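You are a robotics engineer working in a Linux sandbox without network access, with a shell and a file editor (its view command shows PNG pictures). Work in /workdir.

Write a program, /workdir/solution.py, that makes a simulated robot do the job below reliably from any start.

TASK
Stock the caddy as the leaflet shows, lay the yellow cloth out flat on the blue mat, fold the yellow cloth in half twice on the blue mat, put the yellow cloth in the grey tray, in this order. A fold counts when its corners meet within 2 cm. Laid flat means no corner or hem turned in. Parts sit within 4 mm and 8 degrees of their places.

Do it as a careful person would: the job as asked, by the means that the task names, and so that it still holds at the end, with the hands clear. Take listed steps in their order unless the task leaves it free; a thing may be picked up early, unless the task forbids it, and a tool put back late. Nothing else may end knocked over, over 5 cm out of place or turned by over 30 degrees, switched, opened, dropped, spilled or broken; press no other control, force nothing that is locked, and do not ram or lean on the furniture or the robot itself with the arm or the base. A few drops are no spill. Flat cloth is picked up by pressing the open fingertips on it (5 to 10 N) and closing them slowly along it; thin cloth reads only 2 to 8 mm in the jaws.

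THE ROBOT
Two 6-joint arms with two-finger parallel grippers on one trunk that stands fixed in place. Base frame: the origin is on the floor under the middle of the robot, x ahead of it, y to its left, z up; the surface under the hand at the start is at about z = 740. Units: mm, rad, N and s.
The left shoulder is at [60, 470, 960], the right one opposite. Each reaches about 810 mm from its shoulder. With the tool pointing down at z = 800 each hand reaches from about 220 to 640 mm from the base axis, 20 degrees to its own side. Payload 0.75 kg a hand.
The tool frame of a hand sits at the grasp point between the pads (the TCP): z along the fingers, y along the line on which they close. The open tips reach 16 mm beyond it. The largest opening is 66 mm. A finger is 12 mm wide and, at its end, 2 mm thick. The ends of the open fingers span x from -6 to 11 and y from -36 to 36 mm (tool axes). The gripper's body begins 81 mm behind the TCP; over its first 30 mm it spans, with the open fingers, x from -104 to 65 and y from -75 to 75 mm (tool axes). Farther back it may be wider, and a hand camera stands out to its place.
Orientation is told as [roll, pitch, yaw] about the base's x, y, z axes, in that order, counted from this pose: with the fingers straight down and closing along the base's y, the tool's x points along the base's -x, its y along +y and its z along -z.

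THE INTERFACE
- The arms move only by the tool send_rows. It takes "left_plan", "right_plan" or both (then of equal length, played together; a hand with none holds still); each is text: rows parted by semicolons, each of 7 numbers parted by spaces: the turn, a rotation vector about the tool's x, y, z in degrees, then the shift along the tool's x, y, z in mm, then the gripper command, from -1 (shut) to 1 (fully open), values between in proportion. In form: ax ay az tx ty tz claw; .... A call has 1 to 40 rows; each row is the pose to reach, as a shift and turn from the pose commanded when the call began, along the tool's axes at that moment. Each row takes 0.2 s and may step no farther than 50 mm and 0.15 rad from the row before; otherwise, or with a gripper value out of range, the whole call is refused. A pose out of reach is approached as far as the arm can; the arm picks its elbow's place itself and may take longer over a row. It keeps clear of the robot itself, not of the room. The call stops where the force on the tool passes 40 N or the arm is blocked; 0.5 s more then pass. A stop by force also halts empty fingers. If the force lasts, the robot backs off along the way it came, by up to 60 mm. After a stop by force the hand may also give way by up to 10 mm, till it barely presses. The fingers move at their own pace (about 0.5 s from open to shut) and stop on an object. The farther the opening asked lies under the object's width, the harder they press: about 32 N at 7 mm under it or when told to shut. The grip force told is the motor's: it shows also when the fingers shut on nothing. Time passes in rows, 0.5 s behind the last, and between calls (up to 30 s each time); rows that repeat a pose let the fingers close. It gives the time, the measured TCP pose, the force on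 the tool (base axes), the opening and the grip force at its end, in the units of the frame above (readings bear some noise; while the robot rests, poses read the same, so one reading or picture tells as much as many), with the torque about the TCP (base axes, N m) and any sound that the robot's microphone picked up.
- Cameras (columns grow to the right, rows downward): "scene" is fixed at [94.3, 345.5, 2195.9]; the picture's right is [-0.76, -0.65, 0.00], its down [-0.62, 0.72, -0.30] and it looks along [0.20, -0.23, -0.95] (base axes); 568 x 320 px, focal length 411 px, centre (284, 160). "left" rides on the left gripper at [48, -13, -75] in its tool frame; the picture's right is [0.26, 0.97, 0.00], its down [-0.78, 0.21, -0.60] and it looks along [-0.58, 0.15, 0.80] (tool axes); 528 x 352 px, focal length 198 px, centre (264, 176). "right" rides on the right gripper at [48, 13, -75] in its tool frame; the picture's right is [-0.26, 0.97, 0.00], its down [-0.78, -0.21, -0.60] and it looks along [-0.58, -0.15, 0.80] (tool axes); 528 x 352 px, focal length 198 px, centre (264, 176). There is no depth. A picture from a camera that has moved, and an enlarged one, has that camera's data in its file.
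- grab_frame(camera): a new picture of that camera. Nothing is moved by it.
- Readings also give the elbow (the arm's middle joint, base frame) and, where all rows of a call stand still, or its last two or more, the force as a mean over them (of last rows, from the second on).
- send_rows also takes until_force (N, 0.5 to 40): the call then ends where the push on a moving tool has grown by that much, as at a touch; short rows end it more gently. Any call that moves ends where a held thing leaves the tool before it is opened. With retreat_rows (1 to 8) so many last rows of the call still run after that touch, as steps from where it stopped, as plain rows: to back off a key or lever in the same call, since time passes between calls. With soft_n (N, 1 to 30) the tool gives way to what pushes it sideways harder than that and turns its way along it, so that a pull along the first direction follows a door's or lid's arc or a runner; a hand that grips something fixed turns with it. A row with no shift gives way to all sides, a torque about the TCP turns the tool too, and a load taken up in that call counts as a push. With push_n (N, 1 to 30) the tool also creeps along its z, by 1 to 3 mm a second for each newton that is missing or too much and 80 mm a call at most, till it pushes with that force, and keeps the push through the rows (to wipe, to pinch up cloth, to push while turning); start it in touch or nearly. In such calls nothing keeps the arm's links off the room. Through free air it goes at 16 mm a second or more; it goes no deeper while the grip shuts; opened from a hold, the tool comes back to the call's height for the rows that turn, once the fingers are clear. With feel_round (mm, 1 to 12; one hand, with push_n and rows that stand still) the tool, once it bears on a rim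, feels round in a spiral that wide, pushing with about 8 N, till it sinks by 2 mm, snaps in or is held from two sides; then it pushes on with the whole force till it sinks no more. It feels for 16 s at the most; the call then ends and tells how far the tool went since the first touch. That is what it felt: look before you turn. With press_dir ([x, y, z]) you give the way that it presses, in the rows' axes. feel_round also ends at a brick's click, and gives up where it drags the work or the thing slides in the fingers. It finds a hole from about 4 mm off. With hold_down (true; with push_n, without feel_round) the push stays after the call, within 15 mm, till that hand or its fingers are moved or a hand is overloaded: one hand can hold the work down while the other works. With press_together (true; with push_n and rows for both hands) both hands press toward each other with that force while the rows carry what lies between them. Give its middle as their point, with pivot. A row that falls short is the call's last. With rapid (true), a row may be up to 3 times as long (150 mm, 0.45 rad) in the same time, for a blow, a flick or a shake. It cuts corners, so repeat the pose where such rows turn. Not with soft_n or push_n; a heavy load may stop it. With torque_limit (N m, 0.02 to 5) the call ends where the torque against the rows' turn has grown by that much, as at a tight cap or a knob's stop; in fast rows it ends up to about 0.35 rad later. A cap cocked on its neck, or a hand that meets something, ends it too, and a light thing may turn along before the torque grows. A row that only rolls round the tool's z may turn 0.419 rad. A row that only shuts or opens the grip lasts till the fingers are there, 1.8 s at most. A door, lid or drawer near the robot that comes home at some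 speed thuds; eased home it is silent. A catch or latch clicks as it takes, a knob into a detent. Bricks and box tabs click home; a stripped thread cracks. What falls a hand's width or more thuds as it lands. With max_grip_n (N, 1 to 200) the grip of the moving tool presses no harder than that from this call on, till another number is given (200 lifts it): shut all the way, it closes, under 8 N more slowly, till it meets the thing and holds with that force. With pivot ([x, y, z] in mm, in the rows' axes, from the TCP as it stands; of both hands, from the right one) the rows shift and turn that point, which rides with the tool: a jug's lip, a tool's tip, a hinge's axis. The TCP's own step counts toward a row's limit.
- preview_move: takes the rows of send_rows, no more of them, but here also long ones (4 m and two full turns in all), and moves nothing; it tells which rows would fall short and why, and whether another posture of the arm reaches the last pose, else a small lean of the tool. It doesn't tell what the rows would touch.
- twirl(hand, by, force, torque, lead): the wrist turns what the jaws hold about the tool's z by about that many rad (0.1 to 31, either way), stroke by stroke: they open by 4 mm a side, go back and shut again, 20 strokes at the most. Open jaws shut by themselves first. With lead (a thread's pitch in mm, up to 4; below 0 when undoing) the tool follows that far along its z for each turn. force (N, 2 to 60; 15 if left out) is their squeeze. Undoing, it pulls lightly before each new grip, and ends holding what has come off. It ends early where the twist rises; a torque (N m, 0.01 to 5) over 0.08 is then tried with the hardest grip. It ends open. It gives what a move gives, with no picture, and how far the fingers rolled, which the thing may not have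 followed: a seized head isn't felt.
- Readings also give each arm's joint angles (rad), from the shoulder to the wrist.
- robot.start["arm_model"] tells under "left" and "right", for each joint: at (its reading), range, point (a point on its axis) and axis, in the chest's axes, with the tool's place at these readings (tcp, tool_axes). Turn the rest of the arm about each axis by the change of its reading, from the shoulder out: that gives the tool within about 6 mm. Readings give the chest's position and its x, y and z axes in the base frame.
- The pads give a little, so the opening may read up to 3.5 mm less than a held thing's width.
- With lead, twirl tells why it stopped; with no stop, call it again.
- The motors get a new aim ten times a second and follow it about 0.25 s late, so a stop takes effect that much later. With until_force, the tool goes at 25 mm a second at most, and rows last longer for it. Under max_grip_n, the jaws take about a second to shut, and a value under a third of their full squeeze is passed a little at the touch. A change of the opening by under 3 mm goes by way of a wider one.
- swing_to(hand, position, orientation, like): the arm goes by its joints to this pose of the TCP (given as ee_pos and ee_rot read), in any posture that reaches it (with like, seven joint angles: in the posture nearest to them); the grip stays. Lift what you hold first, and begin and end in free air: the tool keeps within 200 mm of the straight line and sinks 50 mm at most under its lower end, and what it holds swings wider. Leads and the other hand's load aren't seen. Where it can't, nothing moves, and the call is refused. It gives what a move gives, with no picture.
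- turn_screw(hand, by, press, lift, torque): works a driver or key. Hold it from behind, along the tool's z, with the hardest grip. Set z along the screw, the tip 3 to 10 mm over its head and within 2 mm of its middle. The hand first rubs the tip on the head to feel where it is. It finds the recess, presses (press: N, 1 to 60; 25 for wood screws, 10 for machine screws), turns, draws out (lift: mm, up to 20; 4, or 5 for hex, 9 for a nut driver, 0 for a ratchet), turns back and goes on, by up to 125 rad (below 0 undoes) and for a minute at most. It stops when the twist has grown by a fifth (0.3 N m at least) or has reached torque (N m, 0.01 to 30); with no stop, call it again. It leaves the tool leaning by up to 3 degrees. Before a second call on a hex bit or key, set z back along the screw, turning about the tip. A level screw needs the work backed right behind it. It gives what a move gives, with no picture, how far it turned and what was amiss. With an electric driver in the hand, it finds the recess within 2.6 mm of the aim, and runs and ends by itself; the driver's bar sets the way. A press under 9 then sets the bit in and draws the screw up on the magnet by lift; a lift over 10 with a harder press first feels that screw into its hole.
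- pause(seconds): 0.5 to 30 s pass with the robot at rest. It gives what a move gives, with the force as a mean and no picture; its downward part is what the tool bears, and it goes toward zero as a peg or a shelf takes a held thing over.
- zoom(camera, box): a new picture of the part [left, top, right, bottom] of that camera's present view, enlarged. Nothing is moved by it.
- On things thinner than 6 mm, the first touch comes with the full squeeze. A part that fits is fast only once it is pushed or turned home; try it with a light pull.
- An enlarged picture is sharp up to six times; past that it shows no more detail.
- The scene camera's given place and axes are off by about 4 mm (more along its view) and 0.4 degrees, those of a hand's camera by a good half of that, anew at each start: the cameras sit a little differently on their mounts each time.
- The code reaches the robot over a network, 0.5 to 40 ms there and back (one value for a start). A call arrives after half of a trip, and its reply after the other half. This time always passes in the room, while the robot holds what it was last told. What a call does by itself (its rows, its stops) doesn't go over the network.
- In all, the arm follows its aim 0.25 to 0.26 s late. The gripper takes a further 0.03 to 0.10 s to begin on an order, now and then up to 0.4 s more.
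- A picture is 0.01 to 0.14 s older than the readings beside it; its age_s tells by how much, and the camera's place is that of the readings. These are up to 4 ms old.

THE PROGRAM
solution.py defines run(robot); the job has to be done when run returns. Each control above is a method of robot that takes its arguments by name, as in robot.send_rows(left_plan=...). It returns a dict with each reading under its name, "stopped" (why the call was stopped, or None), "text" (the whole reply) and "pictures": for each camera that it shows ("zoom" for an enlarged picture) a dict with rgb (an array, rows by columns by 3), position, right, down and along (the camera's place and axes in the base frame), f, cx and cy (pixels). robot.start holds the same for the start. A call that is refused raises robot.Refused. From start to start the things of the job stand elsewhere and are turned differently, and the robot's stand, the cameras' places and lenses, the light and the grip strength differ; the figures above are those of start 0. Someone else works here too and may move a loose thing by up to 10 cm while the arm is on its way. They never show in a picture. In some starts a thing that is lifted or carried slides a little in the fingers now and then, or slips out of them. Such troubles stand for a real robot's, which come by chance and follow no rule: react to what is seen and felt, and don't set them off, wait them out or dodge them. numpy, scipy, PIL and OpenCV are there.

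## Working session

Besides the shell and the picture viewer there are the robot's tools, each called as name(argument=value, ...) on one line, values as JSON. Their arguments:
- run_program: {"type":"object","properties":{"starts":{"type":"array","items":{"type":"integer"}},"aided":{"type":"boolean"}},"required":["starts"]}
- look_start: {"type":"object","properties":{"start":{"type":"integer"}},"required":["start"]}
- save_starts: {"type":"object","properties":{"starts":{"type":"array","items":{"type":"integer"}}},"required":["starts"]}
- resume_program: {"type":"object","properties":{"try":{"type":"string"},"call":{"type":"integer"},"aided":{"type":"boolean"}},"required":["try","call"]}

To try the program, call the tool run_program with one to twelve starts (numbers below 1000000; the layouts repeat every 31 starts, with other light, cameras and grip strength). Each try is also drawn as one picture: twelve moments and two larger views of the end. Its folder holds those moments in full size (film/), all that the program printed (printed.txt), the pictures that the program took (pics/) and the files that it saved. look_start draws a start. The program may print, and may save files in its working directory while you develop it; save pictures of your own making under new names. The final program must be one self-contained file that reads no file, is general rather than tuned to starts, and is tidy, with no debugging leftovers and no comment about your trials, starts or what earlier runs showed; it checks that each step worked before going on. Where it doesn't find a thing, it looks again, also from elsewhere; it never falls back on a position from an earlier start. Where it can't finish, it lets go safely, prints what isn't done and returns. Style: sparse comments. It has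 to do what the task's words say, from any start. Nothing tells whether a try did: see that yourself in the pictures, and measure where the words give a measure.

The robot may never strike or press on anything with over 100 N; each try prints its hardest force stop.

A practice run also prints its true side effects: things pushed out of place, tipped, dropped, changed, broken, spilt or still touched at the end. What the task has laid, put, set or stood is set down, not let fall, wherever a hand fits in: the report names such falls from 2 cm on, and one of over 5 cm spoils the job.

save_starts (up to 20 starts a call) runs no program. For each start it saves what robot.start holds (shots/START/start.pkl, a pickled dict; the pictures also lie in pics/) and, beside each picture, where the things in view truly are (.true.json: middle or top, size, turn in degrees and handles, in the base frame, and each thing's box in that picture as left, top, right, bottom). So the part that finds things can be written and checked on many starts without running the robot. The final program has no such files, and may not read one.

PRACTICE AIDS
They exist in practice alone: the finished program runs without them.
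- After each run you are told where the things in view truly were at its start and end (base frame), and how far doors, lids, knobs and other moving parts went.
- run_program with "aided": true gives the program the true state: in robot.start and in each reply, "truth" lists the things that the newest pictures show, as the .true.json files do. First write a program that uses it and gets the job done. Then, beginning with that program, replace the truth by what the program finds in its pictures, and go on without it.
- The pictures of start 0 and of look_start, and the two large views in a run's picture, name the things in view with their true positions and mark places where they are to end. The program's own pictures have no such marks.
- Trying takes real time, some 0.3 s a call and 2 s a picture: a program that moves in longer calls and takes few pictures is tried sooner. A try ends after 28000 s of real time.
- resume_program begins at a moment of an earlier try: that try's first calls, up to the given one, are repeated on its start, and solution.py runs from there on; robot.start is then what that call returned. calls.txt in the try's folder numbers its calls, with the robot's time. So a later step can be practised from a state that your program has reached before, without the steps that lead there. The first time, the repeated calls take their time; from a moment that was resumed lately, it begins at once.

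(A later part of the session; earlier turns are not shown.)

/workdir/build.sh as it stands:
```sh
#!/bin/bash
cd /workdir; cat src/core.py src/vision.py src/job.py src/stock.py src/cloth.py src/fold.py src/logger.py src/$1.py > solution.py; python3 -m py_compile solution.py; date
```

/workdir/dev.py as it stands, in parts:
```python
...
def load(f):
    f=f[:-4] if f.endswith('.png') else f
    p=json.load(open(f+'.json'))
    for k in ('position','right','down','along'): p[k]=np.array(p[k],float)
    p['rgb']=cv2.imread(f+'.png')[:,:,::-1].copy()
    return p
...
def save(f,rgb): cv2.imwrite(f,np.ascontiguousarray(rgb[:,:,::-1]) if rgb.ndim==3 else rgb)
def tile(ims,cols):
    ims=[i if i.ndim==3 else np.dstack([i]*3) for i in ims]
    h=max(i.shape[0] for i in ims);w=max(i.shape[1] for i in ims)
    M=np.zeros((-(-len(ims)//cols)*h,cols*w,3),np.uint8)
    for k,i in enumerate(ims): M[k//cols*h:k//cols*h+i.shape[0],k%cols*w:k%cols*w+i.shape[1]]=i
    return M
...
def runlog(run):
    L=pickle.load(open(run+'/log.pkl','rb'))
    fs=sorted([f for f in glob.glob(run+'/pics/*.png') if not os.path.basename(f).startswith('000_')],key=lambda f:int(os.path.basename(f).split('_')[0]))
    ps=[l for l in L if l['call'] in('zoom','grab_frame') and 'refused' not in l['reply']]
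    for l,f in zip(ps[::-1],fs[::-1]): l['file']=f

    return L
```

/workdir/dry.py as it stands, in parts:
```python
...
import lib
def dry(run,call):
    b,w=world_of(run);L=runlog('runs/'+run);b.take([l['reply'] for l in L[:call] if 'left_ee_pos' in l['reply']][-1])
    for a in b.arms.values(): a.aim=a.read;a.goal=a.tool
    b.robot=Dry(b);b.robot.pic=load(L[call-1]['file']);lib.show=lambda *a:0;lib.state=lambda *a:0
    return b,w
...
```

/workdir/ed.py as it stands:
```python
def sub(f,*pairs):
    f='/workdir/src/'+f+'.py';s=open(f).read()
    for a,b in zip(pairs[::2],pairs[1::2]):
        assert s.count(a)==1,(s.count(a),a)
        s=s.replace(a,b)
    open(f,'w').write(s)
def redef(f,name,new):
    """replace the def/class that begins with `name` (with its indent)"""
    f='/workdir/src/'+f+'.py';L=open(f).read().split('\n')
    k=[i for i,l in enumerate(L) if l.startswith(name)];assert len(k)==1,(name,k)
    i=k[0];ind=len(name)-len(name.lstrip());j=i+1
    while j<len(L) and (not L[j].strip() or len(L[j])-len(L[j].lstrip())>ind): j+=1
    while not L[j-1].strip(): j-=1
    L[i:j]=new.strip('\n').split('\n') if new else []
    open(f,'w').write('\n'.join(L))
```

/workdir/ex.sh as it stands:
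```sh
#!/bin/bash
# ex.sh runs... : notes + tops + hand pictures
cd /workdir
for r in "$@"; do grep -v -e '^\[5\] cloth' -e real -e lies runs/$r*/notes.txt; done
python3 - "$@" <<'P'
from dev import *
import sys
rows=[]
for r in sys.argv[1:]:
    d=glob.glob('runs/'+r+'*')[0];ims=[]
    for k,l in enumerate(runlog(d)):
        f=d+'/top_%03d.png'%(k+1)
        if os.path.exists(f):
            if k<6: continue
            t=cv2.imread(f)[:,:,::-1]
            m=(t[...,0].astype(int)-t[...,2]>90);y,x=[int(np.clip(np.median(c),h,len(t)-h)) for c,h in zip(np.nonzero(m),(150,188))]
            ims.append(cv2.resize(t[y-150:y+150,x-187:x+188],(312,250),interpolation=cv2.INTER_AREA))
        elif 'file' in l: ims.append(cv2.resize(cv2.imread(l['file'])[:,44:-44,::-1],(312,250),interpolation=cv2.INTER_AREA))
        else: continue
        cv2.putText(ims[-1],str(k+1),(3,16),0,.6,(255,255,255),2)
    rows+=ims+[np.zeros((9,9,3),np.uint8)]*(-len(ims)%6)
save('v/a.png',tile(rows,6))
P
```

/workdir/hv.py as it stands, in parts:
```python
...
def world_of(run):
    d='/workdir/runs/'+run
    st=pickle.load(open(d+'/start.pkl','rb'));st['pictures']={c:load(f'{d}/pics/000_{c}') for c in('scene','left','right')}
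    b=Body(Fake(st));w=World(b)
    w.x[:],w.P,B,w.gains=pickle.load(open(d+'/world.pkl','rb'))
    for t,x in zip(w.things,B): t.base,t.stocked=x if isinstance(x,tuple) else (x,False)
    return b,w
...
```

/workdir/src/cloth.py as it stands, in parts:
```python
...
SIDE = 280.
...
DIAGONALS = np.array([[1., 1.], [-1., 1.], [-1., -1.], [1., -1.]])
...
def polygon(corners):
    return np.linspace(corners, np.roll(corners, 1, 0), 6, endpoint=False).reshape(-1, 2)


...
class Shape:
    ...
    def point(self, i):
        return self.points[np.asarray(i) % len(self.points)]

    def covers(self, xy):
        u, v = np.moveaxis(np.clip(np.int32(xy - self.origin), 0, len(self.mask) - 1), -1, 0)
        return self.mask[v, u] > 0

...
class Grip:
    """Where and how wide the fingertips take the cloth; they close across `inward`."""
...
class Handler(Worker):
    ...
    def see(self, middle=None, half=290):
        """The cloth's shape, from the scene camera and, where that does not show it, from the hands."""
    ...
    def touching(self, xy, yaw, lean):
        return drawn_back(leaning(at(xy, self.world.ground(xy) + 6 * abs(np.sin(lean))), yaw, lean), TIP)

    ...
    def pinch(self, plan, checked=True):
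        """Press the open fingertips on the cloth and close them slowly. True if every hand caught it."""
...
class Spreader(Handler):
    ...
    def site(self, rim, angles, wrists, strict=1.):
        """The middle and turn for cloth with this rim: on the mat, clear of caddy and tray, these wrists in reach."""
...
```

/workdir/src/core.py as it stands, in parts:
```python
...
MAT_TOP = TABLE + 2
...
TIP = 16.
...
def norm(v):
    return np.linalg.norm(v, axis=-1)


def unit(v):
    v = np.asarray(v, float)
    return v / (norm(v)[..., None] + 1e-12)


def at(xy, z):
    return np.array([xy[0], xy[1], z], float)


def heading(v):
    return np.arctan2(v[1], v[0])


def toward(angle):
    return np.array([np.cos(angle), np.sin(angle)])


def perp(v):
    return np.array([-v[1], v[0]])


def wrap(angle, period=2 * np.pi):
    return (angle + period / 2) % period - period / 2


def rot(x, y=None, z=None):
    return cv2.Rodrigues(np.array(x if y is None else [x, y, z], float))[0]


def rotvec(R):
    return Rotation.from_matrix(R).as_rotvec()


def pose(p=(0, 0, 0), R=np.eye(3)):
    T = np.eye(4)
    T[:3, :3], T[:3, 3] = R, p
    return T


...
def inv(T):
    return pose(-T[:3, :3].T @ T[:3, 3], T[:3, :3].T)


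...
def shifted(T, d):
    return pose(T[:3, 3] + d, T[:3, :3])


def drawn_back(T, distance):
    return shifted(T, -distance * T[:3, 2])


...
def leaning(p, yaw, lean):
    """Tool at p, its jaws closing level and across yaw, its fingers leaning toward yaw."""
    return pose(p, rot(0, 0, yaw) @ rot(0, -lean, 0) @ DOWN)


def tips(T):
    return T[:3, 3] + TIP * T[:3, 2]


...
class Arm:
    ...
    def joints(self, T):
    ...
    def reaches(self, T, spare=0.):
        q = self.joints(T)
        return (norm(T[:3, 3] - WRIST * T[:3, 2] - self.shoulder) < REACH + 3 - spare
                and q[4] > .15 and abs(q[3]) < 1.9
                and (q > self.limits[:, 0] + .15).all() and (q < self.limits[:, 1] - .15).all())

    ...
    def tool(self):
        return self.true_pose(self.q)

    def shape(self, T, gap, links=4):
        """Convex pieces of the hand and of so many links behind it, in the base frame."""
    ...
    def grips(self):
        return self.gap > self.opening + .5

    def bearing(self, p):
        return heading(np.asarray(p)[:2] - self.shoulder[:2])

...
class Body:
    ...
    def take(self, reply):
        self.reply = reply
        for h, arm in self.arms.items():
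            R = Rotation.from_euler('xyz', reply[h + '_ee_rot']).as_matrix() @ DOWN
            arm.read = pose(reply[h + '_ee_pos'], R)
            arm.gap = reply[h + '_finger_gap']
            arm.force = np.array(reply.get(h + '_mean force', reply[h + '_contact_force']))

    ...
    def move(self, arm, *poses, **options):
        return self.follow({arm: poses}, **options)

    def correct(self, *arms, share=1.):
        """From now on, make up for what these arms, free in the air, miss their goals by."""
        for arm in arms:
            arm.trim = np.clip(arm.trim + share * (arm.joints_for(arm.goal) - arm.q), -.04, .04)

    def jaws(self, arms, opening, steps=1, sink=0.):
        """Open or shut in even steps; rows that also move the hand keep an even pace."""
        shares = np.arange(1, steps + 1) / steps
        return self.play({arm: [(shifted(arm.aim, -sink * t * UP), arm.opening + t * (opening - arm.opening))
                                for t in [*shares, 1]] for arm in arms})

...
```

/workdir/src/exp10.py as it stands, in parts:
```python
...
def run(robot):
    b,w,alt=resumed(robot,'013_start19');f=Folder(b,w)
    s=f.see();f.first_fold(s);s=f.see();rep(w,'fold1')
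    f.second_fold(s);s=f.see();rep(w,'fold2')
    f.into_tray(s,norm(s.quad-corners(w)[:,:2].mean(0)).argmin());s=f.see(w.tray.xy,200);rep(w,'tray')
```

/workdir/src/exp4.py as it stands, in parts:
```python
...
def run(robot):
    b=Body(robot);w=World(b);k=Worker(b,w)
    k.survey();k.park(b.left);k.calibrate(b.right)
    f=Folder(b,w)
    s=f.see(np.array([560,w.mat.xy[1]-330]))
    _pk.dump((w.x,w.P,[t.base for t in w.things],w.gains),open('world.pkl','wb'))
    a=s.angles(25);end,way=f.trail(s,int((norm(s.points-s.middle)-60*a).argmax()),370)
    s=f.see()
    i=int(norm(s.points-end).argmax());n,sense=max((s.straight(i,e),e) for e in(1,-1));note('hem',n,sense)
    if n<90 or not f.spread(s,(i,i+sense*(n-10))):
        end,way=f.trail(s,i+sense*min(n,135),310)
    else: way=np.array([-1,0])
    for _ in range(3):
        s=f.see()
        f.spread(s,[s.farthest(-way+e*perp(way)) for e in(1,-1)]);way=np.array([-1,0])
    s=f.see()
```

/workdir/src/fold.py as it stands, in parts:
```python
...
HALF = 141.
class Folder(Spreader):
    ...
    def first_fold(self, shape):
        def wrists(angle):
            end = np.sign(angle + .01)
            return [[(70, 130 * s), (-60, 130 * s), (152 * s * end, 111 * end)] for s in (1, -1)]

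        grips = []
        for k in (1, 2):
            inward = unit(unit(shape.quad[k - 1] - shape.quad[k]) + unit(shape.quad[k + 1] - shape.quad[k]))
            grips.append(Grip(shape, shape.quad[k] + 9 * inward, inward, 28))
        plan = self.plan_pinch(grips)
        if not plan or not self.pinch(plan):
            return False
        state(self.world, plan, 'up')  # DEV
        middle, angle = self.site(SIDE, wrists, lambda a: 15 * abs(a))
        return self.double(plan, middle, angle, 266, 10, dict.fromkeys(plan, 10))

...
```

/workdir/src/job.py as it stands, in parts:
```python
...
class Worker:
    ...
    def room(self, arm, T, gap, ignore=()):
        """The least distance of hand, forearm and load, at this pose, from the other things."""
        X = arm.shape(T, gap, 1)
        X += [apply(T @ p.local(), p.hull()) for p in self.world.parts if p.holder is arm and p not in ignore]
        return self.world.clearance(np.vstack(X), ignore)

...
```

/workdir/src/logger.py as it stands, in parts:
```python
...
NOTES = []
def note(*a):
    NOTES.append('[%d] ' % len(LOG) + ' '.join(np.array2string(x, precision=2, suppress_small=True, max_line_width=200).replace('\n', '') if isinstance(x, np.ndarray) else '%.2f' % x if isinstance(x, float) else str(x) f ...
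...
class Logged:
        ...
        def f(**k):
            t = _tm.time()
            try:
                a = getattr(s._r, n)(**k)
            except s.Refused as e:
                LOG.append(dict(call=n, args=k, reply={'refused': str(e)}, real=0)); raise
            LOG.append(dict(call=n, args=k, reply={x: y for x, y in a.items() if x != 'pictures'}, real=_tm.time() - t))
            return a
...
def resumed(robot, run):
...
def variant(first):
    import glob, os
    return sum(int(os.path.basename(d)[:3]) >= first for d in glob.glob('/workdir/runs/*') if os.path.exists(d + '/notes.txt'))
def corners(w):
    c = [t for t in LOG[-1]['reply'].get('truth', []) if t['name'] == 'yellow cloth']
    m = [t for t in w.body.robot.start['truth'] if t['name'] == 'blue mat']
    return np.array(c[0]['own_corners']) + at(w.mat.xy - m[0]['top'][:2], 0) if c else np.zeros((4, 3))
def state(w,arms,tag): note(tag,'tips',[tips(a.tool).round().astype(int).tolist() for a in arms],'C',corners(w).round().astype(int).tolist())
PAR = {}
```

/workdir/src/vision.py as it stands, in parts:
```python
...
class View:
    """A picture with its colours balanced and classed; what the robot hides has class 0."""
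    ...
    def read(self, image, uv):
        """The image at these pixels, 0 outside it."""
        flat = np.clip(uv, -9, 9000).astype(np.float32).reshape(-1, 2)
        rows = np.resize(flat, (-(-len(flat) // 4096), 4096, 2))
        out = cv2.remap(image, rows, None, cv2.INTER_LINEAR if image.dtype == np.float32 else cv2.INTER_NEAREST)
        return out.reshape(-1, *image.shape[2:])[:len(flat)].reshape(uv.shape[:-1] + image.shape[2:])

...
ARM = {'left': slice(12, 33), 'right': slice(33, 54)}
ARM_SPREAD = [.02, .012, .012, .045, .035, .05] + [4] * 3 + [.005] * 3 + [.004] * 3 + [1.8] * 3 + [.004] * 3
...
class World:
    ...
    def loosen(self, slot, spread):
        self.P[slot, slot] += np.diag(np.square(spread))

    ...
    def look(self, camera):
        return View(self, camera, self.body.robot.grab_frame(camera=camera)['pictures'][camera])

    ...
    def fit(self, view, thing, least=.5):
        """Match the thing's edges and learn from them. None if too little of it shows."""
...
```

```bash
cd /workdir && sed -n '120,130p' runs/030_start19/calls.txt | cut -c1-100
cat > src/exp12.py <<'P'
def rep(w,tag):
    C=corners(w);D=norm(C[:,None]-C)[np.triu_indices(4,1)];note('=====',tag,np.sort(D).round())
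def over1(f,s):
    b,w=f.body,f.world;arm=b.right
    k=min(range(4),key=lambda k:(s.quad[k]+s.quad[k-1])[0]+9*s.sides[k-1])
    e0=(s.quad[k]+s.quad[k-1])/2;e1=(s.quad[k-2]+s.quad[k-3])/2;way=unit(e1-e0);L=norm(e1-e0)
    deep,l0,l1=PAR['deep'],PAR['l0'],PAR['l1']
    g=Grip(s,e0+deep*way,way,PAR['opening']);yaw=heading(way)
    sign=1 if abs(wrap(yaw-arm.bearing(g.xy)))<np.pi/2 else -1
    sign=PAR.get('sign',sign)
    if sign<0: yaw+=np.pi
    T=f.touching(g.xy,yaw,sign*l0);note('plan',sign,arm.reaches(T),f.room(arm,T,40),arm.joints(T),e0,e1)
    if not f.pinch({arm:(g,T)},False): return
    state(w,[arm],'up');w.look('right')
    r=L/2-deep;mid=(e0+e1)/2;zend=PAR['z']
    def P(x,z,t):
        for side in np.arange(0,.8,.03):
            R=rot(at(way,0)*side*np.sign(perp(way)@toward(arm.bearing(mid))))@leaning([0,0,0],yaw,sign*(l0-t*(l0+l1)))[:3,:3]
            T=drawn_back(pose(at(mid+x*way,MAT_TOP+z),R),TIP)
            if arm.reaches(T,6): break
        note('P',x,z,side,f.room(arm,T,10),np.vstack(arm.shape(T,10,0))[:,2].min()-MAT_TOP)
        return T
    b.move(arm,P(-.8*r,.42*r,.15),P(-.45*r,.72*r,.35),P(0,.92*r,.55),speed=100);state(w,[arm],'apex');w.look('right')
    b.correct(arm,share=.6)
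    b.move(arm,P(.45*r,.76*r,.8),P(.8*r,.42*r,1),P(r+PAR['over'],zend,1),speed=80,rest=1);state(w,[arm],'end');w.look('right')
    b.jaws([arm],PAR['open'],3,sink=-1);state(w,[arm],'open');w.look('right')
    b.move(arm,shifted(arm.goal,at(way*40,12)),shifted(arm.goal,at(way*45,60)),speed=80);state(w,[arm],'away');w.look('right')
VAR=[dict(deep=20,opening=36,l0=.72,l1=.85,z=16,over=-4,open=30,sign=-1),
     dict(deep=14,opening=26,l0=.72,l1=.85,z=16,over=-4,open=20,sign=-1)]
@logged
def run(robot):
    PAR.update(VAR[variant(33)]);note(PAR)
    b,w,alt=resumed(robot,'013_start19');f=Folder(b,w)
    s=f.see();over1(f,s);s=f.see();rep(w,'fold2')
P
./build.sh exp12
cat > t.py <<'P'
from dry import *
exec(open('src/exp12.py').read())
b,w=dry('030_start19',25);f=Folder(b,w);state=lambda *a:0;PAR.update(VAR[0])
s=f.see();over1(f,s);print('\n'.join(NOTES))
P
python3 t.py
```

```text
120 271.6 s grab_frame
121 271.7 s grab_frame
122 273.4 s send_rows
123 275.3 s send_rows
124 276.5 s send_rows
125 283.5 s send_rows
126 283.6 s zoom
127 290.5 s send_rows
128 290.5 s grab_frame
129 290.6 s grab_frame
130 291.7 s send_rows
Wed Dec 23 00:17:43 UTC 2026Traceback (most recent call last):
  File "/workdir/t.py", line 3, in <module>
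    b,w=dry('030_start19',25);f=Folder(b,w);state=lambda *a:0;PAR.update(VAR[0])
        ~~~^^^^^^^^^^^^^^^^^^
  File "/workdir/dry.py", line 22, in dry
    b,w=world_of(run);L=runlog('runs/'+run);b.take([l['reply'] for l in L[:call] if 'left_ee_pos' in l['reply']][-1])
        ~~~~~~~~^^^^^
  File "/workdir/hv.py", line 5, in world_of
    st=pickle.load(open(d+'/start.pkl','rb'));st['pictures']={c:load(f'{d}/pics/000_{c}') for c in('scene','left','right')}
                                                                ~~~~^^^^^^^^^^^^^^^^^^^^^
  File "/workdir/dev.py", line 4, in load
    p=json.load(open(f+'.json'))
                ~~~~^^^^^^^^^^^
FileNotFoundError: [Errno 2] No such file or directory: '/workdir/runs/030_start19/pics/000_scene.json'
```

```bash
cd /workdir && sed -i 's/^def dry(run,call):/def dry(run,call,base=None):/; s/b,w=world_of(run);L=runlog/b,w=world_of(base or run);L=runlog/' dry.py && sed -i "s/dry('030_start19',25)/dry('030_start19',25,'013_start19')/" t.py && python3 t.py
```

```text
[0] site 30.40 [ 388.68 -120.47] 0.00
[0] plan -1 True -33.54 [ 1.28  0.81  1.56 -0.82  1.09 -0.89] [304.82 -77.13] [ 556.29 -201.77]
[0] press right [-5.1  -1.56 -9.61] [0 0 0] -10.92
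[0] shut [[-5.6, -1.9, -21.7, 0.0]]
[0] pinched [2]
[0] P -96.27 50.54 0.00 22.73 47.74
[0] P -54.15 86.64 0.00 60.00 85.62
[0] P 0 110.70 0.00 60.00 109.85
[0] P 54.15 91.45 0.00 60.00 88.39
[0] P 96.27 50.54 0.78 58.77 27.33
[0] P 116.33 16 0.78 50.83 -7.21
```

```bash
cd /workdir && python3 - <<'P'
from ed import *
sub('fold','''            end = np.sign(angle + .01)
            return [[(70, 130 * s), (-60, 130 * s), (152 * s * end, 111 * end)] for s in (1, -1)]
''','''            return [[(70, 130), (-60, 130)], [(70, -130), (-60, -130)] + [(0, 300), (0, -300)] * 3]
''','self.site(SIDE, wrists, lambda a: 15 * abs(a))','self.site(polygon(DIAGONALS * [HALF, SIDE] / 2), [(a, 5 * abs(a)) for a in np.arange(-1.2, 1.2, .05)], wrists)')
s=open('src/exp12.py').read()
s=s.replace("'013_start19'","'032_start45'").replace("    s=f.see();over1","    s=f.see()\n    if s.area>220**2: f.first_fold(s);s=f.see();rep(w,'fold1')\n    over1").replace(',sign=-1',',sign=1')
open('src/exp12.py','w').write(s)
P
./build.sh exp12
cat > t.py <<'P'
from dry import *
exec(open('src/exp12.py').read())
b,w=dry('032_start45',276);f=Folder(b,w);state=lambda *a:0;PAR.update(VAR[0])
s=f.see();f.first_fold(s);print('\n'.join(NOTES))
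P
python3 t.py
```

```text
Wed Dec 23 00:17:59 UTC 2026
[0] site 2.64 [385.02  -9.67] 0.00
[0] plan 0.89 [('left', [246.0, 100.0], 0, 5, 28), ('right', [268.0, -169.0], 0, 0, 28)]
[0] unmoved 0.0
[0] unmoved 0.0
[0] press left [-2.34  4.51 -5.51] [0 0 0] -7.52
[0] press right [-3.5  -5.06 -3.75] [0 0 0] -5.75
[0] shut [[-2.7, 5.1, -13.8, 0.0], [-3.9, -5.6, -10.1, 0.0]]
[0] pinched [2, 2]
[0] site 125.49 [427.02 -63.67] 0.70
[0] steer room [31, 49] apart inf short [0, 0] end [[0, -8, 12], [0, 0, 0]]
[0] steer room [60, 60] apart inf short [0, 0] end [[0, 0, 0], [0, 12, -8]]
[0] steer room [60, 60] apart inf short [0, 0] end [[0, 0, 0], [0, 0, 0]]
[0] seen [None, None] guess [[ 282.   -1.] [ 464. -217.]]
[0] steer room [60, 60] apart inf short [0, 0] end [[0, 0, 0], [0, 0, 0]]
[0] aim [313.35  11.53] [ 481.8  -188.46]
[0] seen [None, None] guess [[ 282.   -1.] [ 464. -217.]]
[0] steer room [60, 40] apart inf short [0, 0] end [[0, 0, 0], [0, 0, 0]]
[0] aim [296.53  -2.65] [ 464.98 -202.64]
```

resume_program(try="032_start45", call=276, aided=true)

```text
start 45: the program ran to its end; ended at 453 s after 30 calls; force stops 0; side effects: none; picture: runs/033_start45/film.png
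truly, at the start (base frame, mm): cleaning caddy middle [335.0, 417.0, 757.0], turned 80.0 degrees; alcohol dispenser middle [383.0, 232.0, 789.0], turned -150.0 degrees; flux remover can middle [557.0, 330.0, 802.0], turned -53.0 degrees; lacquer bottle middle [452.0, 410.0, 786.0], turned -99.0 degrees; swab tube middle [566.0, 34.0, 794.0], turned 178.0 degrees; flux bottle middle [463.0, 266.0, 790.0], turned -80.0 degrees; solder tube middle [603.0, 207.0, 780.0], turned -58.0 degrees; yellow cloth middle [613.0, -384.0, 758.0], its own corners [[575.0, -414.0, 741.0], [633.0, -459.0, 743.0], [700.0, -308.0, 741.0], [555.0, -353.0, 746.0]], 27% lying open; blue mat top [425.0, -40.0, 742.0], turned -90.0 degrees; clean tray top [358.0, -375.0, 744.0], turned -90.0 degrees; grey tray middle [358.0, -375.0, 750.0], turned -90.0 degrees
truly, at the end (base frame, mm): cleaning caddy middle [335.0, 417.0, 757.0], turned 80.0 degrees; alcohol dispenser middle [299.0, 361.0, 794.0], turned -137.0 degrees; flux remover can middle [310.0, 429.0, 807.0], turned -107.0 degrees; lacquer bottle middle [318.0, 486.0, 791.0], turned 169.0 degrees; swab tube middle [360.0, 351.0, 797.0], turned 64.0 degrees; flux bottle middle [371.0, 417.0, 795.0], turned -62.0 degrees; solder tube middle [382.0, 476.0, 785.0], turned -45.0 degrees; yellow cloth middle [383.0, -30.0, 744.0], its own corners [[240.0, 108.0, 753.0], [246.0, -168.0, 750.0], [529.0, -166.0, 752.0], [513.0, 117.0, 743.0]], 94% lying open; blue mat top [425.0, -40.0, 742.0], turned -90.0 degrees; clean tray top [358.0, -375.0, 744.0], turned -90.0 degrees; grey tray middle [358.0, -375.0, 750.0], turned -90.0 degrees
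```

```bash
cd /workdir; ./ex.sh 033 | cut -c1-220
```

```text
[0] {'deep': 20, 'opening': 36, 'l0': 0.72, 'l1': 0.85, 'z': 16, 'over': -4, 'open': 30, 'sign': 1}
[3] site 2.64 [385.02  -9.67] 0.00
[5] plan 0.89 [('left', [246.0, 100.0], 0, 5, 28), ('right', [267.0, -169.0], 0, 0, 28)]
[7] unmoved 0.955
[8] unmoved 0.955
[11] press left [ 0.39 -0.57  3.18] [ 0.5 -0.2 17.3] 1.19
[11] press right [-0.25  0.18  0.66] [ 1.9  1.  13.2] -1.34
[12] shut [[-2.1, -1.9, 3.1, 15.5], [-2.4, 2.5, 0.9, 17.2]]
[13] pinched [1.6, 0.0]
[18] cloth [[ 236  108  753] [ 242 -167  750] [ 525 -165  752] [ 509  117  743]] 0.94 759.00 area 275.57 [273 276 283 283]
[18] ===== fold1 [273. 276. 283. 284. 391. 398.]
[18] plan 1 True -39.04 [ 1.43  0.76  1.68 -1.01  0.88  2.16] [242.72 -29.65] [516.35 -26.27]
[22] press right [-36.15   3.78  59.94] [-1.1 -4.6  1. ] 0.00
[23] STOPPED None
[24] shut [[-36.6, 5.1, 59.8, 1.6]]
[25] pinched [0.0]
[30] cloth [[ 236  108  753] [ 242 -167  750] [ 525 -165  752] [ 509  117  743]] 0.94 759.00 area 275.52 [273 276 283 283]
[30] ===== fold2 [273. 276. 283. 284. 391. 398.]
```

View /workdir/v/a.png

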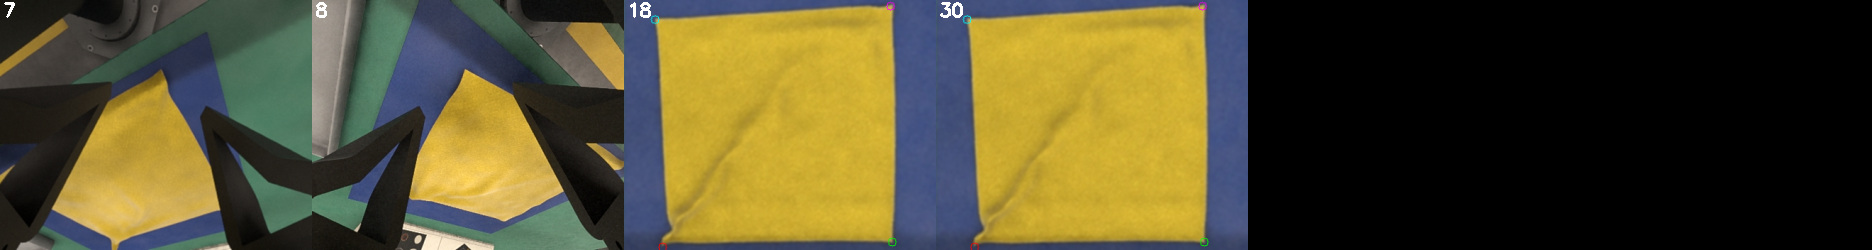

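```bash
cd /workdir && python3 - <<'P'
from ed import *
sub('cloth','''    def covers(self, xy):''','''    def corner(self, k):
        """Where the two sides that meet at this end of the outline cross, and the way inward from there."""
        lines = [cv2.fitLine(np.float32(self.point(self.ends[k] + s * np.arange(22, 85))), cv2.DIST_L1, 0, .01, .01).ravel()
                 for s in (1, -1)]
        normals = np.array([perp(line[:2]) for line in lines])
        xy = np.linalg.lstsq(normals, [n @ line[2:] for n, line in zip(normals, lines)], rcond=None)[0]
        return xy, unit(sum(unit(line[2:] - xy) for line in lines))

    def covers(self, xy):''')
sub('fold','''            inward = unit(unit(shape.quad[k - 1] - shape.quad[k]) + unit(shape.quad[k + 1] - shape.quad[k]))
            grips.append(Grip(shape, shape.quad[k] + 9 * inward, inward, 28))
''','''            corner, inward = shape.corner(k)
            grips.append(Grip(shape, corner + 14 * inward, inward, 28))
''')
s=open('src/exp12.py').read()
s=s.replace("    if s.area>220**2: f.first_fold(s);s=f.see();rep(w,'fold1')\n","    for _ in range(3):\n        if s.area>220**2: f.first_fold(s);s=f.see();rep(w,'fold1')\n    if s.area>220**2: return\n").replace('variant(33)','variant(34)')
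open('src/exp12.py','w').write(s)
P
./build.sh exp12; python3 t.py | grep plan
```

```text
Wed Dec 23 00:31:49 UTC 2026
[0] plan 0.90 [('left', [249.0, 91.0], 0, 5, 28), ('right', [270.0, -165.0], 0, 0, 28)]
```

resume_program(try="032_start45", call=276, aided=true)

```text
start 45: the program ran to its end; ended at 481 s after 47 calls; force stops 0; side effects: none; picture: runs/034_start45/film.png
truly, at the start (base frame, mm): cleaning caddy middle [335.0, 417.0, 757.0], turned 80.0 degrees; alcohol dispenser middle [383.0, 232.0, 789.0], turned -150.0 degrees; flux remover can middle [557.0, 330.0, 802.0], turned -53.0 degrees; lacquer bottle middle [452.0, 410.0, 786.0], turned -99.0 degrees; swab tube middle [566.0, 34.0, 794.0], turned 178.0 degrees; flux bottle middle [463.0, 266.0, 790.0], turned -80.0 degrees; solder tube middle [603.0, 207.0, 780.0], turned -58.0 degrees; yellow cloth middle [613.0, -384.0, 758.0], its own corners [[575.0, -414.0, 741.0], [633.0, -459.0, 743.0], [700.0, -308.0, 741.0], [555.0, -353.0, 746.0]], 27% lying open; blue mat top [425.0, -40.0, 742.0], turned -90.0 degrees; clean tray top [358.0, -375.0, 744.0], turned -90.0 degrees; grey tray middle [358.0, -375.0, 750.0], turned -90.0 degrees
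truly, at the end (base frame, mm): cleaning caddy middle [335.0, 417.0, 757.0], turned 80.0 degrees; alcohol dispenser middle [299.0, 361.0, 794.0], turned -137.0 degrees; flux remover can middle [310.0, 429.0, 807.0], turned -107.0 degrees; lacquer bottle middle [318.0, 486.0, 791.0], turned 169.0 degrees; swab tube middle [360.0, 351.0, 797.0], turned 64.0 degrees; flux bottle middle [371.0, 417.0, 795.0], turned -62.0 degrees; solder tube middle [382.0, 476.0, 785.0], turned -45.0 degrees; yellow cloth middle [363.0, -35.0, 744.0], its own corners [[215.0, 99.0, 754.0], [226.0, -173.0, 746.0], [507.0, -172.0, 752.0], [496.0, 111.0, 743.0]], 95% lying open; blue mat top [425.0, -40.0, 742.0], turned -90.0 degrees; clean tray top [358.0, -375.0, 744.0], turned -90.0 degrees; grey tray middle [358.0, -375.0, 750.0], turned -90.0 degrees
```

```bash
cd /workdir; ./ex.sh 034 | grep -v -e steer -e unmoved | cut -c1-220
```

```text
[0] {'deep': 20, 'opening': 36, 'l0': 0.72, 'l1': 0.85, 'z': 16, 'over': -4, 'open': 30, 'sign': 1}
[3] site 2.64 [385.02  -9.67] 0.00
[5] plan 0.90 [('left', [249.0, 91.0], 0, 5, 28), ('right', [270.0, -165.0], 0, 0, 28)]
[11] press left [-0.05 -0.18  3.18] [-1.8  4.1 16.6] 1.19
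[11] press right [-1.72  0.6   0.98] [ 3.6  2.4 12.8] -1.02
[13] shut [[-0.6, -1.2, 3.5, 7.3], [-3.2, 1.4, 1.3, 8.9]]
[14] pinched [2.0, 0.0]
[19] cloth [[ 228  102  753] [ 245 -171  746] [ 525 -163  753] [ 509  119  743]] 0.96 754.00 area 276.54 [281 274 280 283]
[19] ===== fold1 [275. 280. 282. 284. 393. 399.]
[19] plan 1.07 [('left', [244.0, 89.0], 0, 5, 28), ('right', [255.0, -160.0], 0, 0, 28)]
[25] press left [-0.32  3.38  3.39] [ 1.2 -0.9 12.4] 1.40
[25] press right [0.54 0.28 0.95] [-0.7 -0.5 13.6] -1.06
[27] shut [[-2.1, 2.1, 3.3, 11.2], [1.7, -0.2, 1.0, 15.7]]
[28] pinched [2.0, 0.0]
[33] cloth [[ 218   98  751] [ 235 -172  746] [ 516 -165  753] [ 501  116  743]] 0.96 753.00 area 277.54 [283 271 281 282]
[33] ===== fold1 [272. 281. 283. 284. 393. 398.]
[33] plan 2.97 [('left', [228.0, 90.0], 0, 17, 28), ('right', [245.0, -162.0], 0, 5, 28)]
[39] press left [ 2.1  -3.38  2.12] [ 1.9 -0.7 20.2] 0.23
[39] press right [-0.16 -0.85  0.75] [-0.5 -2.1 11.1] -1.24
[41] shut [[-0.2, -5.0, 2.9, 15.6], [-1.0, -0.8, 0.8, 12.1]]
[42] pinched [1.6, 0.0]
[47] cloth [[ 211   99  754] [ 222 -172  746] [ 503 -171  752] [ 492  111  743]] 0.95 756.00 area 276.93 [281 272 281 283]
[47] ===== fold1 [272. 281. 281. 283. 392. 398.]
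```

View /workdir/v/a.png

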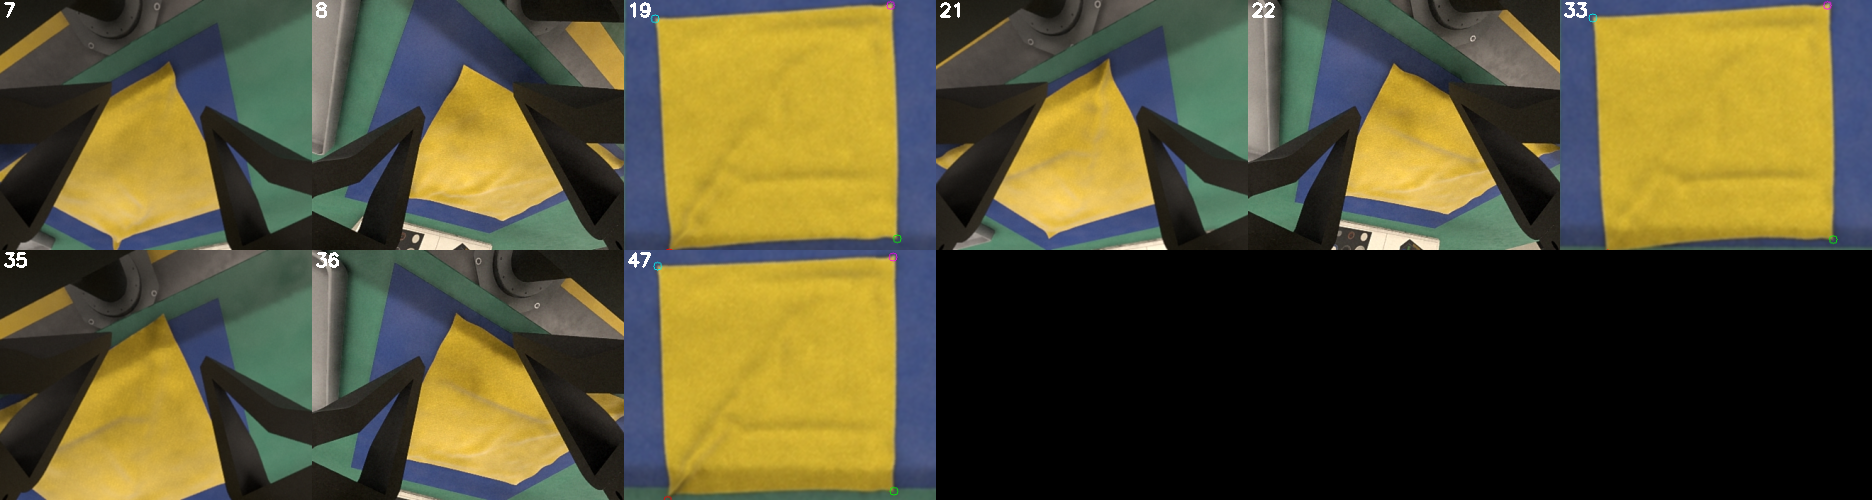

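```bash
cd /workdir && cat > t2.py <<'P'
from hv import *
b,w=world_of('032_start45');L=runlog('runs/034_start45')
for k in [10,11,12,13,14,24,25,26,27,28,38,39,40,41,42]:
    r=L[k-1]['reply'];b.take(r);C=np.array([t for t in r['truth'] if 'cloth' in t['name']][0]['own_corners'])
    print(k,r['stopped'],[(a.gap,tips(a.tool).round(1).tolist(),(np.array(r[a.side+'_wrist_torque'])@a.tool[:3,:3]).round(2).tolist(),np.degrees(a.tool[2,1]).round(1)) for a in b.arms.values()],C[:2].tolist())
for k in (7,8,21,22,35,36):
    b.take([l['reply'] for l in L[:k] if 'left_ee_pos' in l['reply']][-1]);l=L[k-1]
    v=View(w,l['args']['camera'],load(l['file']));a=v.arm;T0=a.tool;x,P=w.x.copy(),w.P.copy()
    w.loosen(ARM[a.side],np.array(ARM_SPREAD)*([.4]*6+[0]*15));w.fit(v,w.mat,.3);print(k,a.side,NOTES[-1][:60],np.degrees(rotvec((inv(T0)@a.tool)[:3,:3])),tips(a.tool)-tips(T0));w.x[:]=x;w.P=P
P
python3 t2.py | sed 's/np.float64//g'
```

```text
10 None [(28.1, [248.5, 90.6, 746.0], [-0.08, 0.11, 0.02], (-0.1)), (28.1, [268.5, -164.2, 744.4], [0.06, 0.16, -0.03], (-0.0))] [[237.0, 106.0, 743.0], [263.0, -179.0, 743.0]]
11 None [(28.1, [248.5, 90.7, 745.8], [0.16, -0.14, -0.01], (-0.2)), (28.1, [268.1, -164.4, 743.0], [0.05, 0.14, -0.02], (-0.0))] [[237.0, 106.0, 744.0], [263.0, -179.0, 743.0]]
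12 stopped in row 8 (right hand): the held thing left the tool; the commanded pose is now the measured one [(3.9, [247.9, 89.6, 746.1], [-0.03, -0.07, -0.0], (-0.4)), (2.7, [266.7, -163.7, 743.4], [0.01, 0.02, 0.01], (-0.0))] [[233.0, 100.0, 752.0], [258.0, -176.0, 742.0]]
13 None [(2.0, [248.0, 89.7, 746.1], [-0.06, 0.18, -0.08], (-0.3)), (0.0, [266.6, -163.6, 743.3], [-0.06, 0.22, 0.02], (0.1))] [[235.0, 104.0, 752.0], [258.0, -176.0, 742.0]]
14 None [(2.0, [252.2, 85.8, 772.5], [0.04, -0.13, -0.01], (-0.4)), (0.0, [270.9, -161.4, 770.4], [-0.03, -0.13, 0.0], (0.3))] [[239.0, 100.0, 778.0], [249.0, -171.0, 746.0]]
24 None [(27.7, [243.6, 92.2, 746.5], [-0.08, 0.09, 0.03], (0.2)), (28.1, [255.4, -159.7, 743.3], [0.08, 0.12, -0.05], (0.2))] [[232.0, 102.0, 751.0], [249.0, -172.0, 743.0]]
25 None [(27.7, [243.7, 92.0, 746.0], [0.02, 0.12, 0.01], (-0.1)), (28.1, [255.3, -159.9, 742.9], [0.12, -0.19, -0.04], (0.2))] [[232.0, 103.0, 751.0], [249.0, -172.0, 743.0]]
26 stopped in row 7 (right hand): the held thing left the tool; the commanded pose is now the measured one [(6.2, [241.8, 90.6, 745.9], [0.01, -0.03, 0.03], (-0.1)), (7.4, [256.4, -160.3, 743.0], [0.01, 0.11, 0.05], (-0.0))] [[229.0, 98.0, 753.0], [248.0, -175.0, 743.0]]
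27 None [(2.0, [241.9, 90.8, 745.9], [-0.07, 0.07, -0.04], (-0.2)), (0.8, [256.5, -160.4, 743.0], [0.04, 0.09, -0.03], (-0.0))] [[231.0, 100.0, 753.0], [246.0, -173.0, 742.0]]
28 stopped in row 2 (right hand): the held thing left the tool; the commanded pose is now the measured one [(2.0, [243.5, 87.9, 764.6], [-0.1, 0.09, 0.01], (-0.3)), (0.0, [256.5, -160.3, 760.0], [0.02, 0.15, 0.01], (0.1))] [[232.0, 97.0, 772.0], [239.0, -171.0, 746.0]]
38 None [(28.1, [230.2, 87.2, 746.4], [-0.17, 0.09, -0.02], (-0.1)), (28.1, [245.1, -162.2, 744.8], [0.07, 0.1, -0.0], (-0.1))] [[222.0, 99.0, 747.0], [239.0, -173.0, 744.0]]
39 None [(28.5, [230.4, 86.8, 745.9], [-0.3, 0.26, -0.13], (-0.0)), (28.1, [244.9, -162.9, 743.3], [0.05, -0.17, 0.02], (-0.0))] [[221.0, 98.0, 745.0], [238.0, -173.0, 743.0]]
40 stopped in row 3 (left hand): the held thing left the tool; the commanded pose is now the measured one [(24.2, [229.5, 86.3, 746.5], [-0.07, -0.07, 0.01], (-0.1)), (20.7, [245.2, -162.9, 743.4], [0.02, 0.06, 0.04], (-0.0))] [[221.0, 98.0, 750.0], [238.0, -174.0, 743.0]]
41 None [(1.6, [228.1, 85.1, 746.7], [0.07, 0.22, -0.04], (-0.5)), (0.0, [244.0, -162.9, 743.4], [0.01, 0.04, -0.06], (0.1))] [[218.0, 94.0, 753.0], [234.0, -172.0, 743.0]]
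42 None [(1.6, [231.8, 83.5, 766.6], [0.11, -0.08, -0.02], (-0.3)), (0.0, [248.2, -161.3, 768.4], [-0.06, -0.18, 0.03], (0.3))] [[221.0, 92.0, 773.0], [226.0, -172.0, 746.0]]
7 left [0] fit blue mat left 65 / 65 rms 0.08 y 0.72 d [-0.05  0.04 [-0.11 -0.12  0.03] [ 1.2   0.06 -1.19]
8 right [0] fit blue mat right 98 / 98 rms 0.16 y 0.27 d [ 0.  0.  0 [-0.04 -0.05 -0.03] [-0.11  0.14 -0.37]
21 left [0] fit blue mat left 83 / 83 rms 0.06 y 0.72 d [-0.05  0.05 [-0.1  -0.09  0.06] [ 0.95 -0.04 -1.17]
22 right [0] fit blue mat right 104 / 104 rms 0.19 y 0.23 d [ 0.  0.  [-0.06 -0.03 -0.03] [-0.3   0.26 -0.3 ]
35 left [0] fit blue mat right 104 / 104 rms 0.19 y 0.23 d [ 0.  0.  [0. 0. 0.] [0. 0. 0.]
36 right [0] fit blue mat right 91 / 92 rms 0.08 y 0.23 d [ 0.  0.  0 [-0.08 -0.01 -0.01] [-0.08  0.09 -0.28]
```

```bash
cd /workdir && python3 - <<'P'
from dev import *
L=runlog('runs/030_start19');M=runlog('runs/029_start19')
ims=[cv2.resize(cv2.imread(l['file'])[:230,110:420,::-1],None,fx=2,fy=2,interpolation=cv2.INTER_CUBIC) for l in (L[49],L[55],M[17])]
save('v/a.png',tile(ims,3))
P
```

```text
(no output)
```

View /workdir/v/a.png

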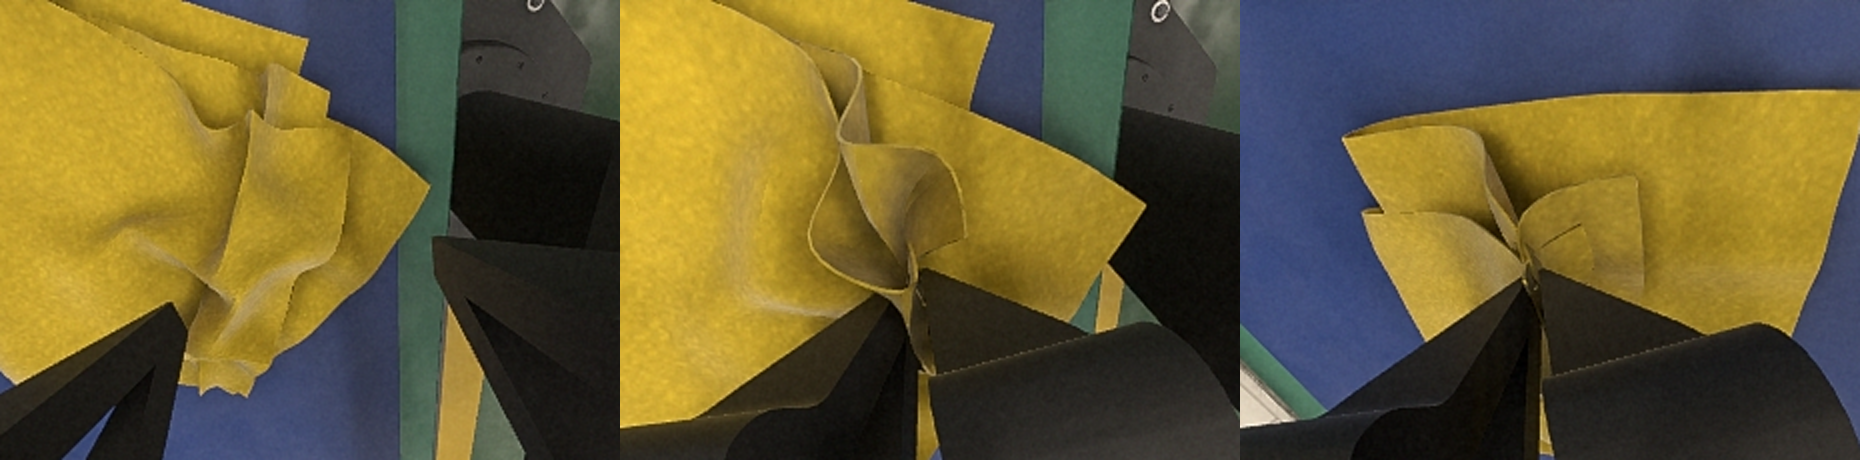

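```bash
cd /workdir && cat > pst.py <<'P'
import re,glob,sys,numpy as np
for r in sorted(sum([glob.glob('runs/'+a+'*') for a in sys.argv[1:]],[])):
    out={'left':[],'right':[]};pr={}
    for l in open(r+'/notes.txt'):
        w=l.split(' ',2)
        if len(w)<3: continue
        if w[1]=='plan' and '(' in l: plan={p[0]:p for p in eval(l[l.index('[('):])};pr={}
        if w[1]=='press':
            v=[float(x) for x in re.findall(r'-?\d+\.?\d*',w[2])];pr[w[2].split()[0]]=v
        if w[1]=='shut': sh=eval(w[2])
        if w[1]=='pinched':
            for (a,v),g,s in zip(pr.items(),eval(w[2]),sh):
                p=plan.get(a,[0]*5);out[a].append('%so%d,l%d,z%.1f,f%d'%('MISS:' if g<.6 else '',p[4],p[3],s[2],v[5]))
    for a in out: print(r[5:],a[0],' '.join(out[a]))
P
python3 pst.py 032 034
```

```text
Traceback (most recent call last):
  File "/workdir/pst.py", line 13, in <module>
    p=plan.get(a,[0]*5);out[a].append('%so%d,l%d,z%.1f,f%d'%('MISS:' if g<.6 else '',p[4],p[3],s[2],v[5]))
      ^^^^
NameError: name 'plan' is not defined
```

```bash
cd /workdir && sed -i "s/;pr={}$/;pr={};plan=plan if 'plan' in dir() else {}/; s/^    for a in out: print/    for a in out: print/" pst.py && python3 - <<'P'
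s=open('/workdir/pst.py').read()
s=s.replace("    for a in out: print","            pr={};plan={}\n    for a in out: print")
open('/workdir/pst.py','w').write(s)
P
python3 pst.py 032 034
```

```text
032_start36 l MISS:o42,l0,z4.4,f17 o52,l0,z5.8,f16 o32,l0,z5.1,f19 o32,l0,z4.3,f23 MISS:o32,l0,z4.2,f17 o42,l0,z4.2,f21 o0,l0,z4.3,f20 o42,l34,z7.3,f13 o32,l0,z4.1,f18
032_start36 r o0,l0,z2.3,f11 o42,l17,z-1.2,f10 o52,l11,z-0.9,f13 o32,l0,z-0.8,f13 o32,l0,z-1.5,f15 o32,l0,z-1.7,f11 o42,l0,z-0.0,f12 o42,l5,z-1.9,f11 o32,l0,z-1.5,f11
032_start41 l o32,l5,z2.7,f16 o53,l40,z5.9,f11 o32,l22,z4.3,f13 o42,l22,z4.2,f13 o32,l28,z3.5,f14 o32,l5,z3.0,f11 o32,l28,z4.5,f13 o32,l28,z4.4,f13 o32,l28,z4.7,f12 o32,l22,z4.3,f13
032_start41 r o0,l0,z4.8,f11 o32,l0,z0.9,f16 o32,l0,z1.3,f15 MISS:o32,l0,z2.0,f16 o42,l0,z2.1,f14 o32,l11,z3.7,f14 o32,l40,z5.4,f13 o35,l5,z3.6,f10 o36,l0,z2.3,f14 o33,l11,z3.8,f14 o52,l0,z2.2,f15
032_start43 l o43,l5,z3.3,f14 o42,l34,z4.0,f12 o32,l40,z5.6,f14 o38,l0,z3.9,f17 o32,l28,z5.4,f13 o32,l34,z5.0,f14 o42,l45,z5.5,f13 o46,l0,z4.0,f18 o42,l28,z4.9,f14
032_start43 r o0,l0,z3.1,f13 o32,l5,z-0.3,f15 o42,l22,z1.4,f14 o32,l0,z1.2,f14 o32,l0,z-1.4,f9 o32,l17,z2.7,f13 MISS:o32,l5,z1.7,f13 o42,l17,z2.3,f13 MISS:o32,l0,z-1.1,f14 o42,l5,z1.6,f11
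032_start44 l o42,l0,z0.5,f14 o42,l11,z0.4,f10 o52,l28,z0.9,f11 o32,l5,z0.3,f11 o42,l11,z0.1,f12 o52,l17,z-0.2,f11 o0,l0,z1.1,f13
032_start44 r o0,l0,z1.0,f13 o66,l0,z0.2,f14 MISS:o42,l17,z0.2,f13 o66,l11,z1.2,f9 o47,l0,z-0.1,f13 MISS:o42,l11,z-0.3,f12 o66,l17,z1.4,f12
032_start45 l o32,l0,z2.8,f18 o32,l0,z2.1,f18 MISS:o32,l17,z4.6,f15 o42,l0,z2.1,f14
032_start45 r o0,l0,z2.3,f12 o32,l0,z-0.2,f11 o38,l0,z0.9,f7 o32,l17,z1.4,f11 o51,l0,z0.6,f14
032_start46 l o32,l0,z4.0,f14 o39,l0,z5.1,f19 o32,l17,z5.8,f15 o32,l17,z5.6,f15 o42,l17,z5.9,f15 o32,l5,z5.1,f17 o32,l0,z4.7,f18 o36,l17,z5.7,f13 o32,l0,z5.0,f16
032_start46 r o0,l0,z5.2,f14 o32,l0,z1.6,f14 o32,l17,z2.8,f12 o32,l0,z2.5,f14 MISS:o32,l0,z2.7,f15 o46,l22,z4.8,f14 o42,l0,z2.6,f15 o32,l0,z1.0,f14 o32,l0,z2.9,f16 o32,l0,z1.9,f16
034_start45 l o28,l5,z3.5,f16 o28,l5,z3.3,f12 o28,l17,z2.9,f20
034_start45 r MISS:o28,l0,z1.3,f12 MISS:o28,l0,z1.0,f13 MISS:o28,l5,z0.8,f11
```

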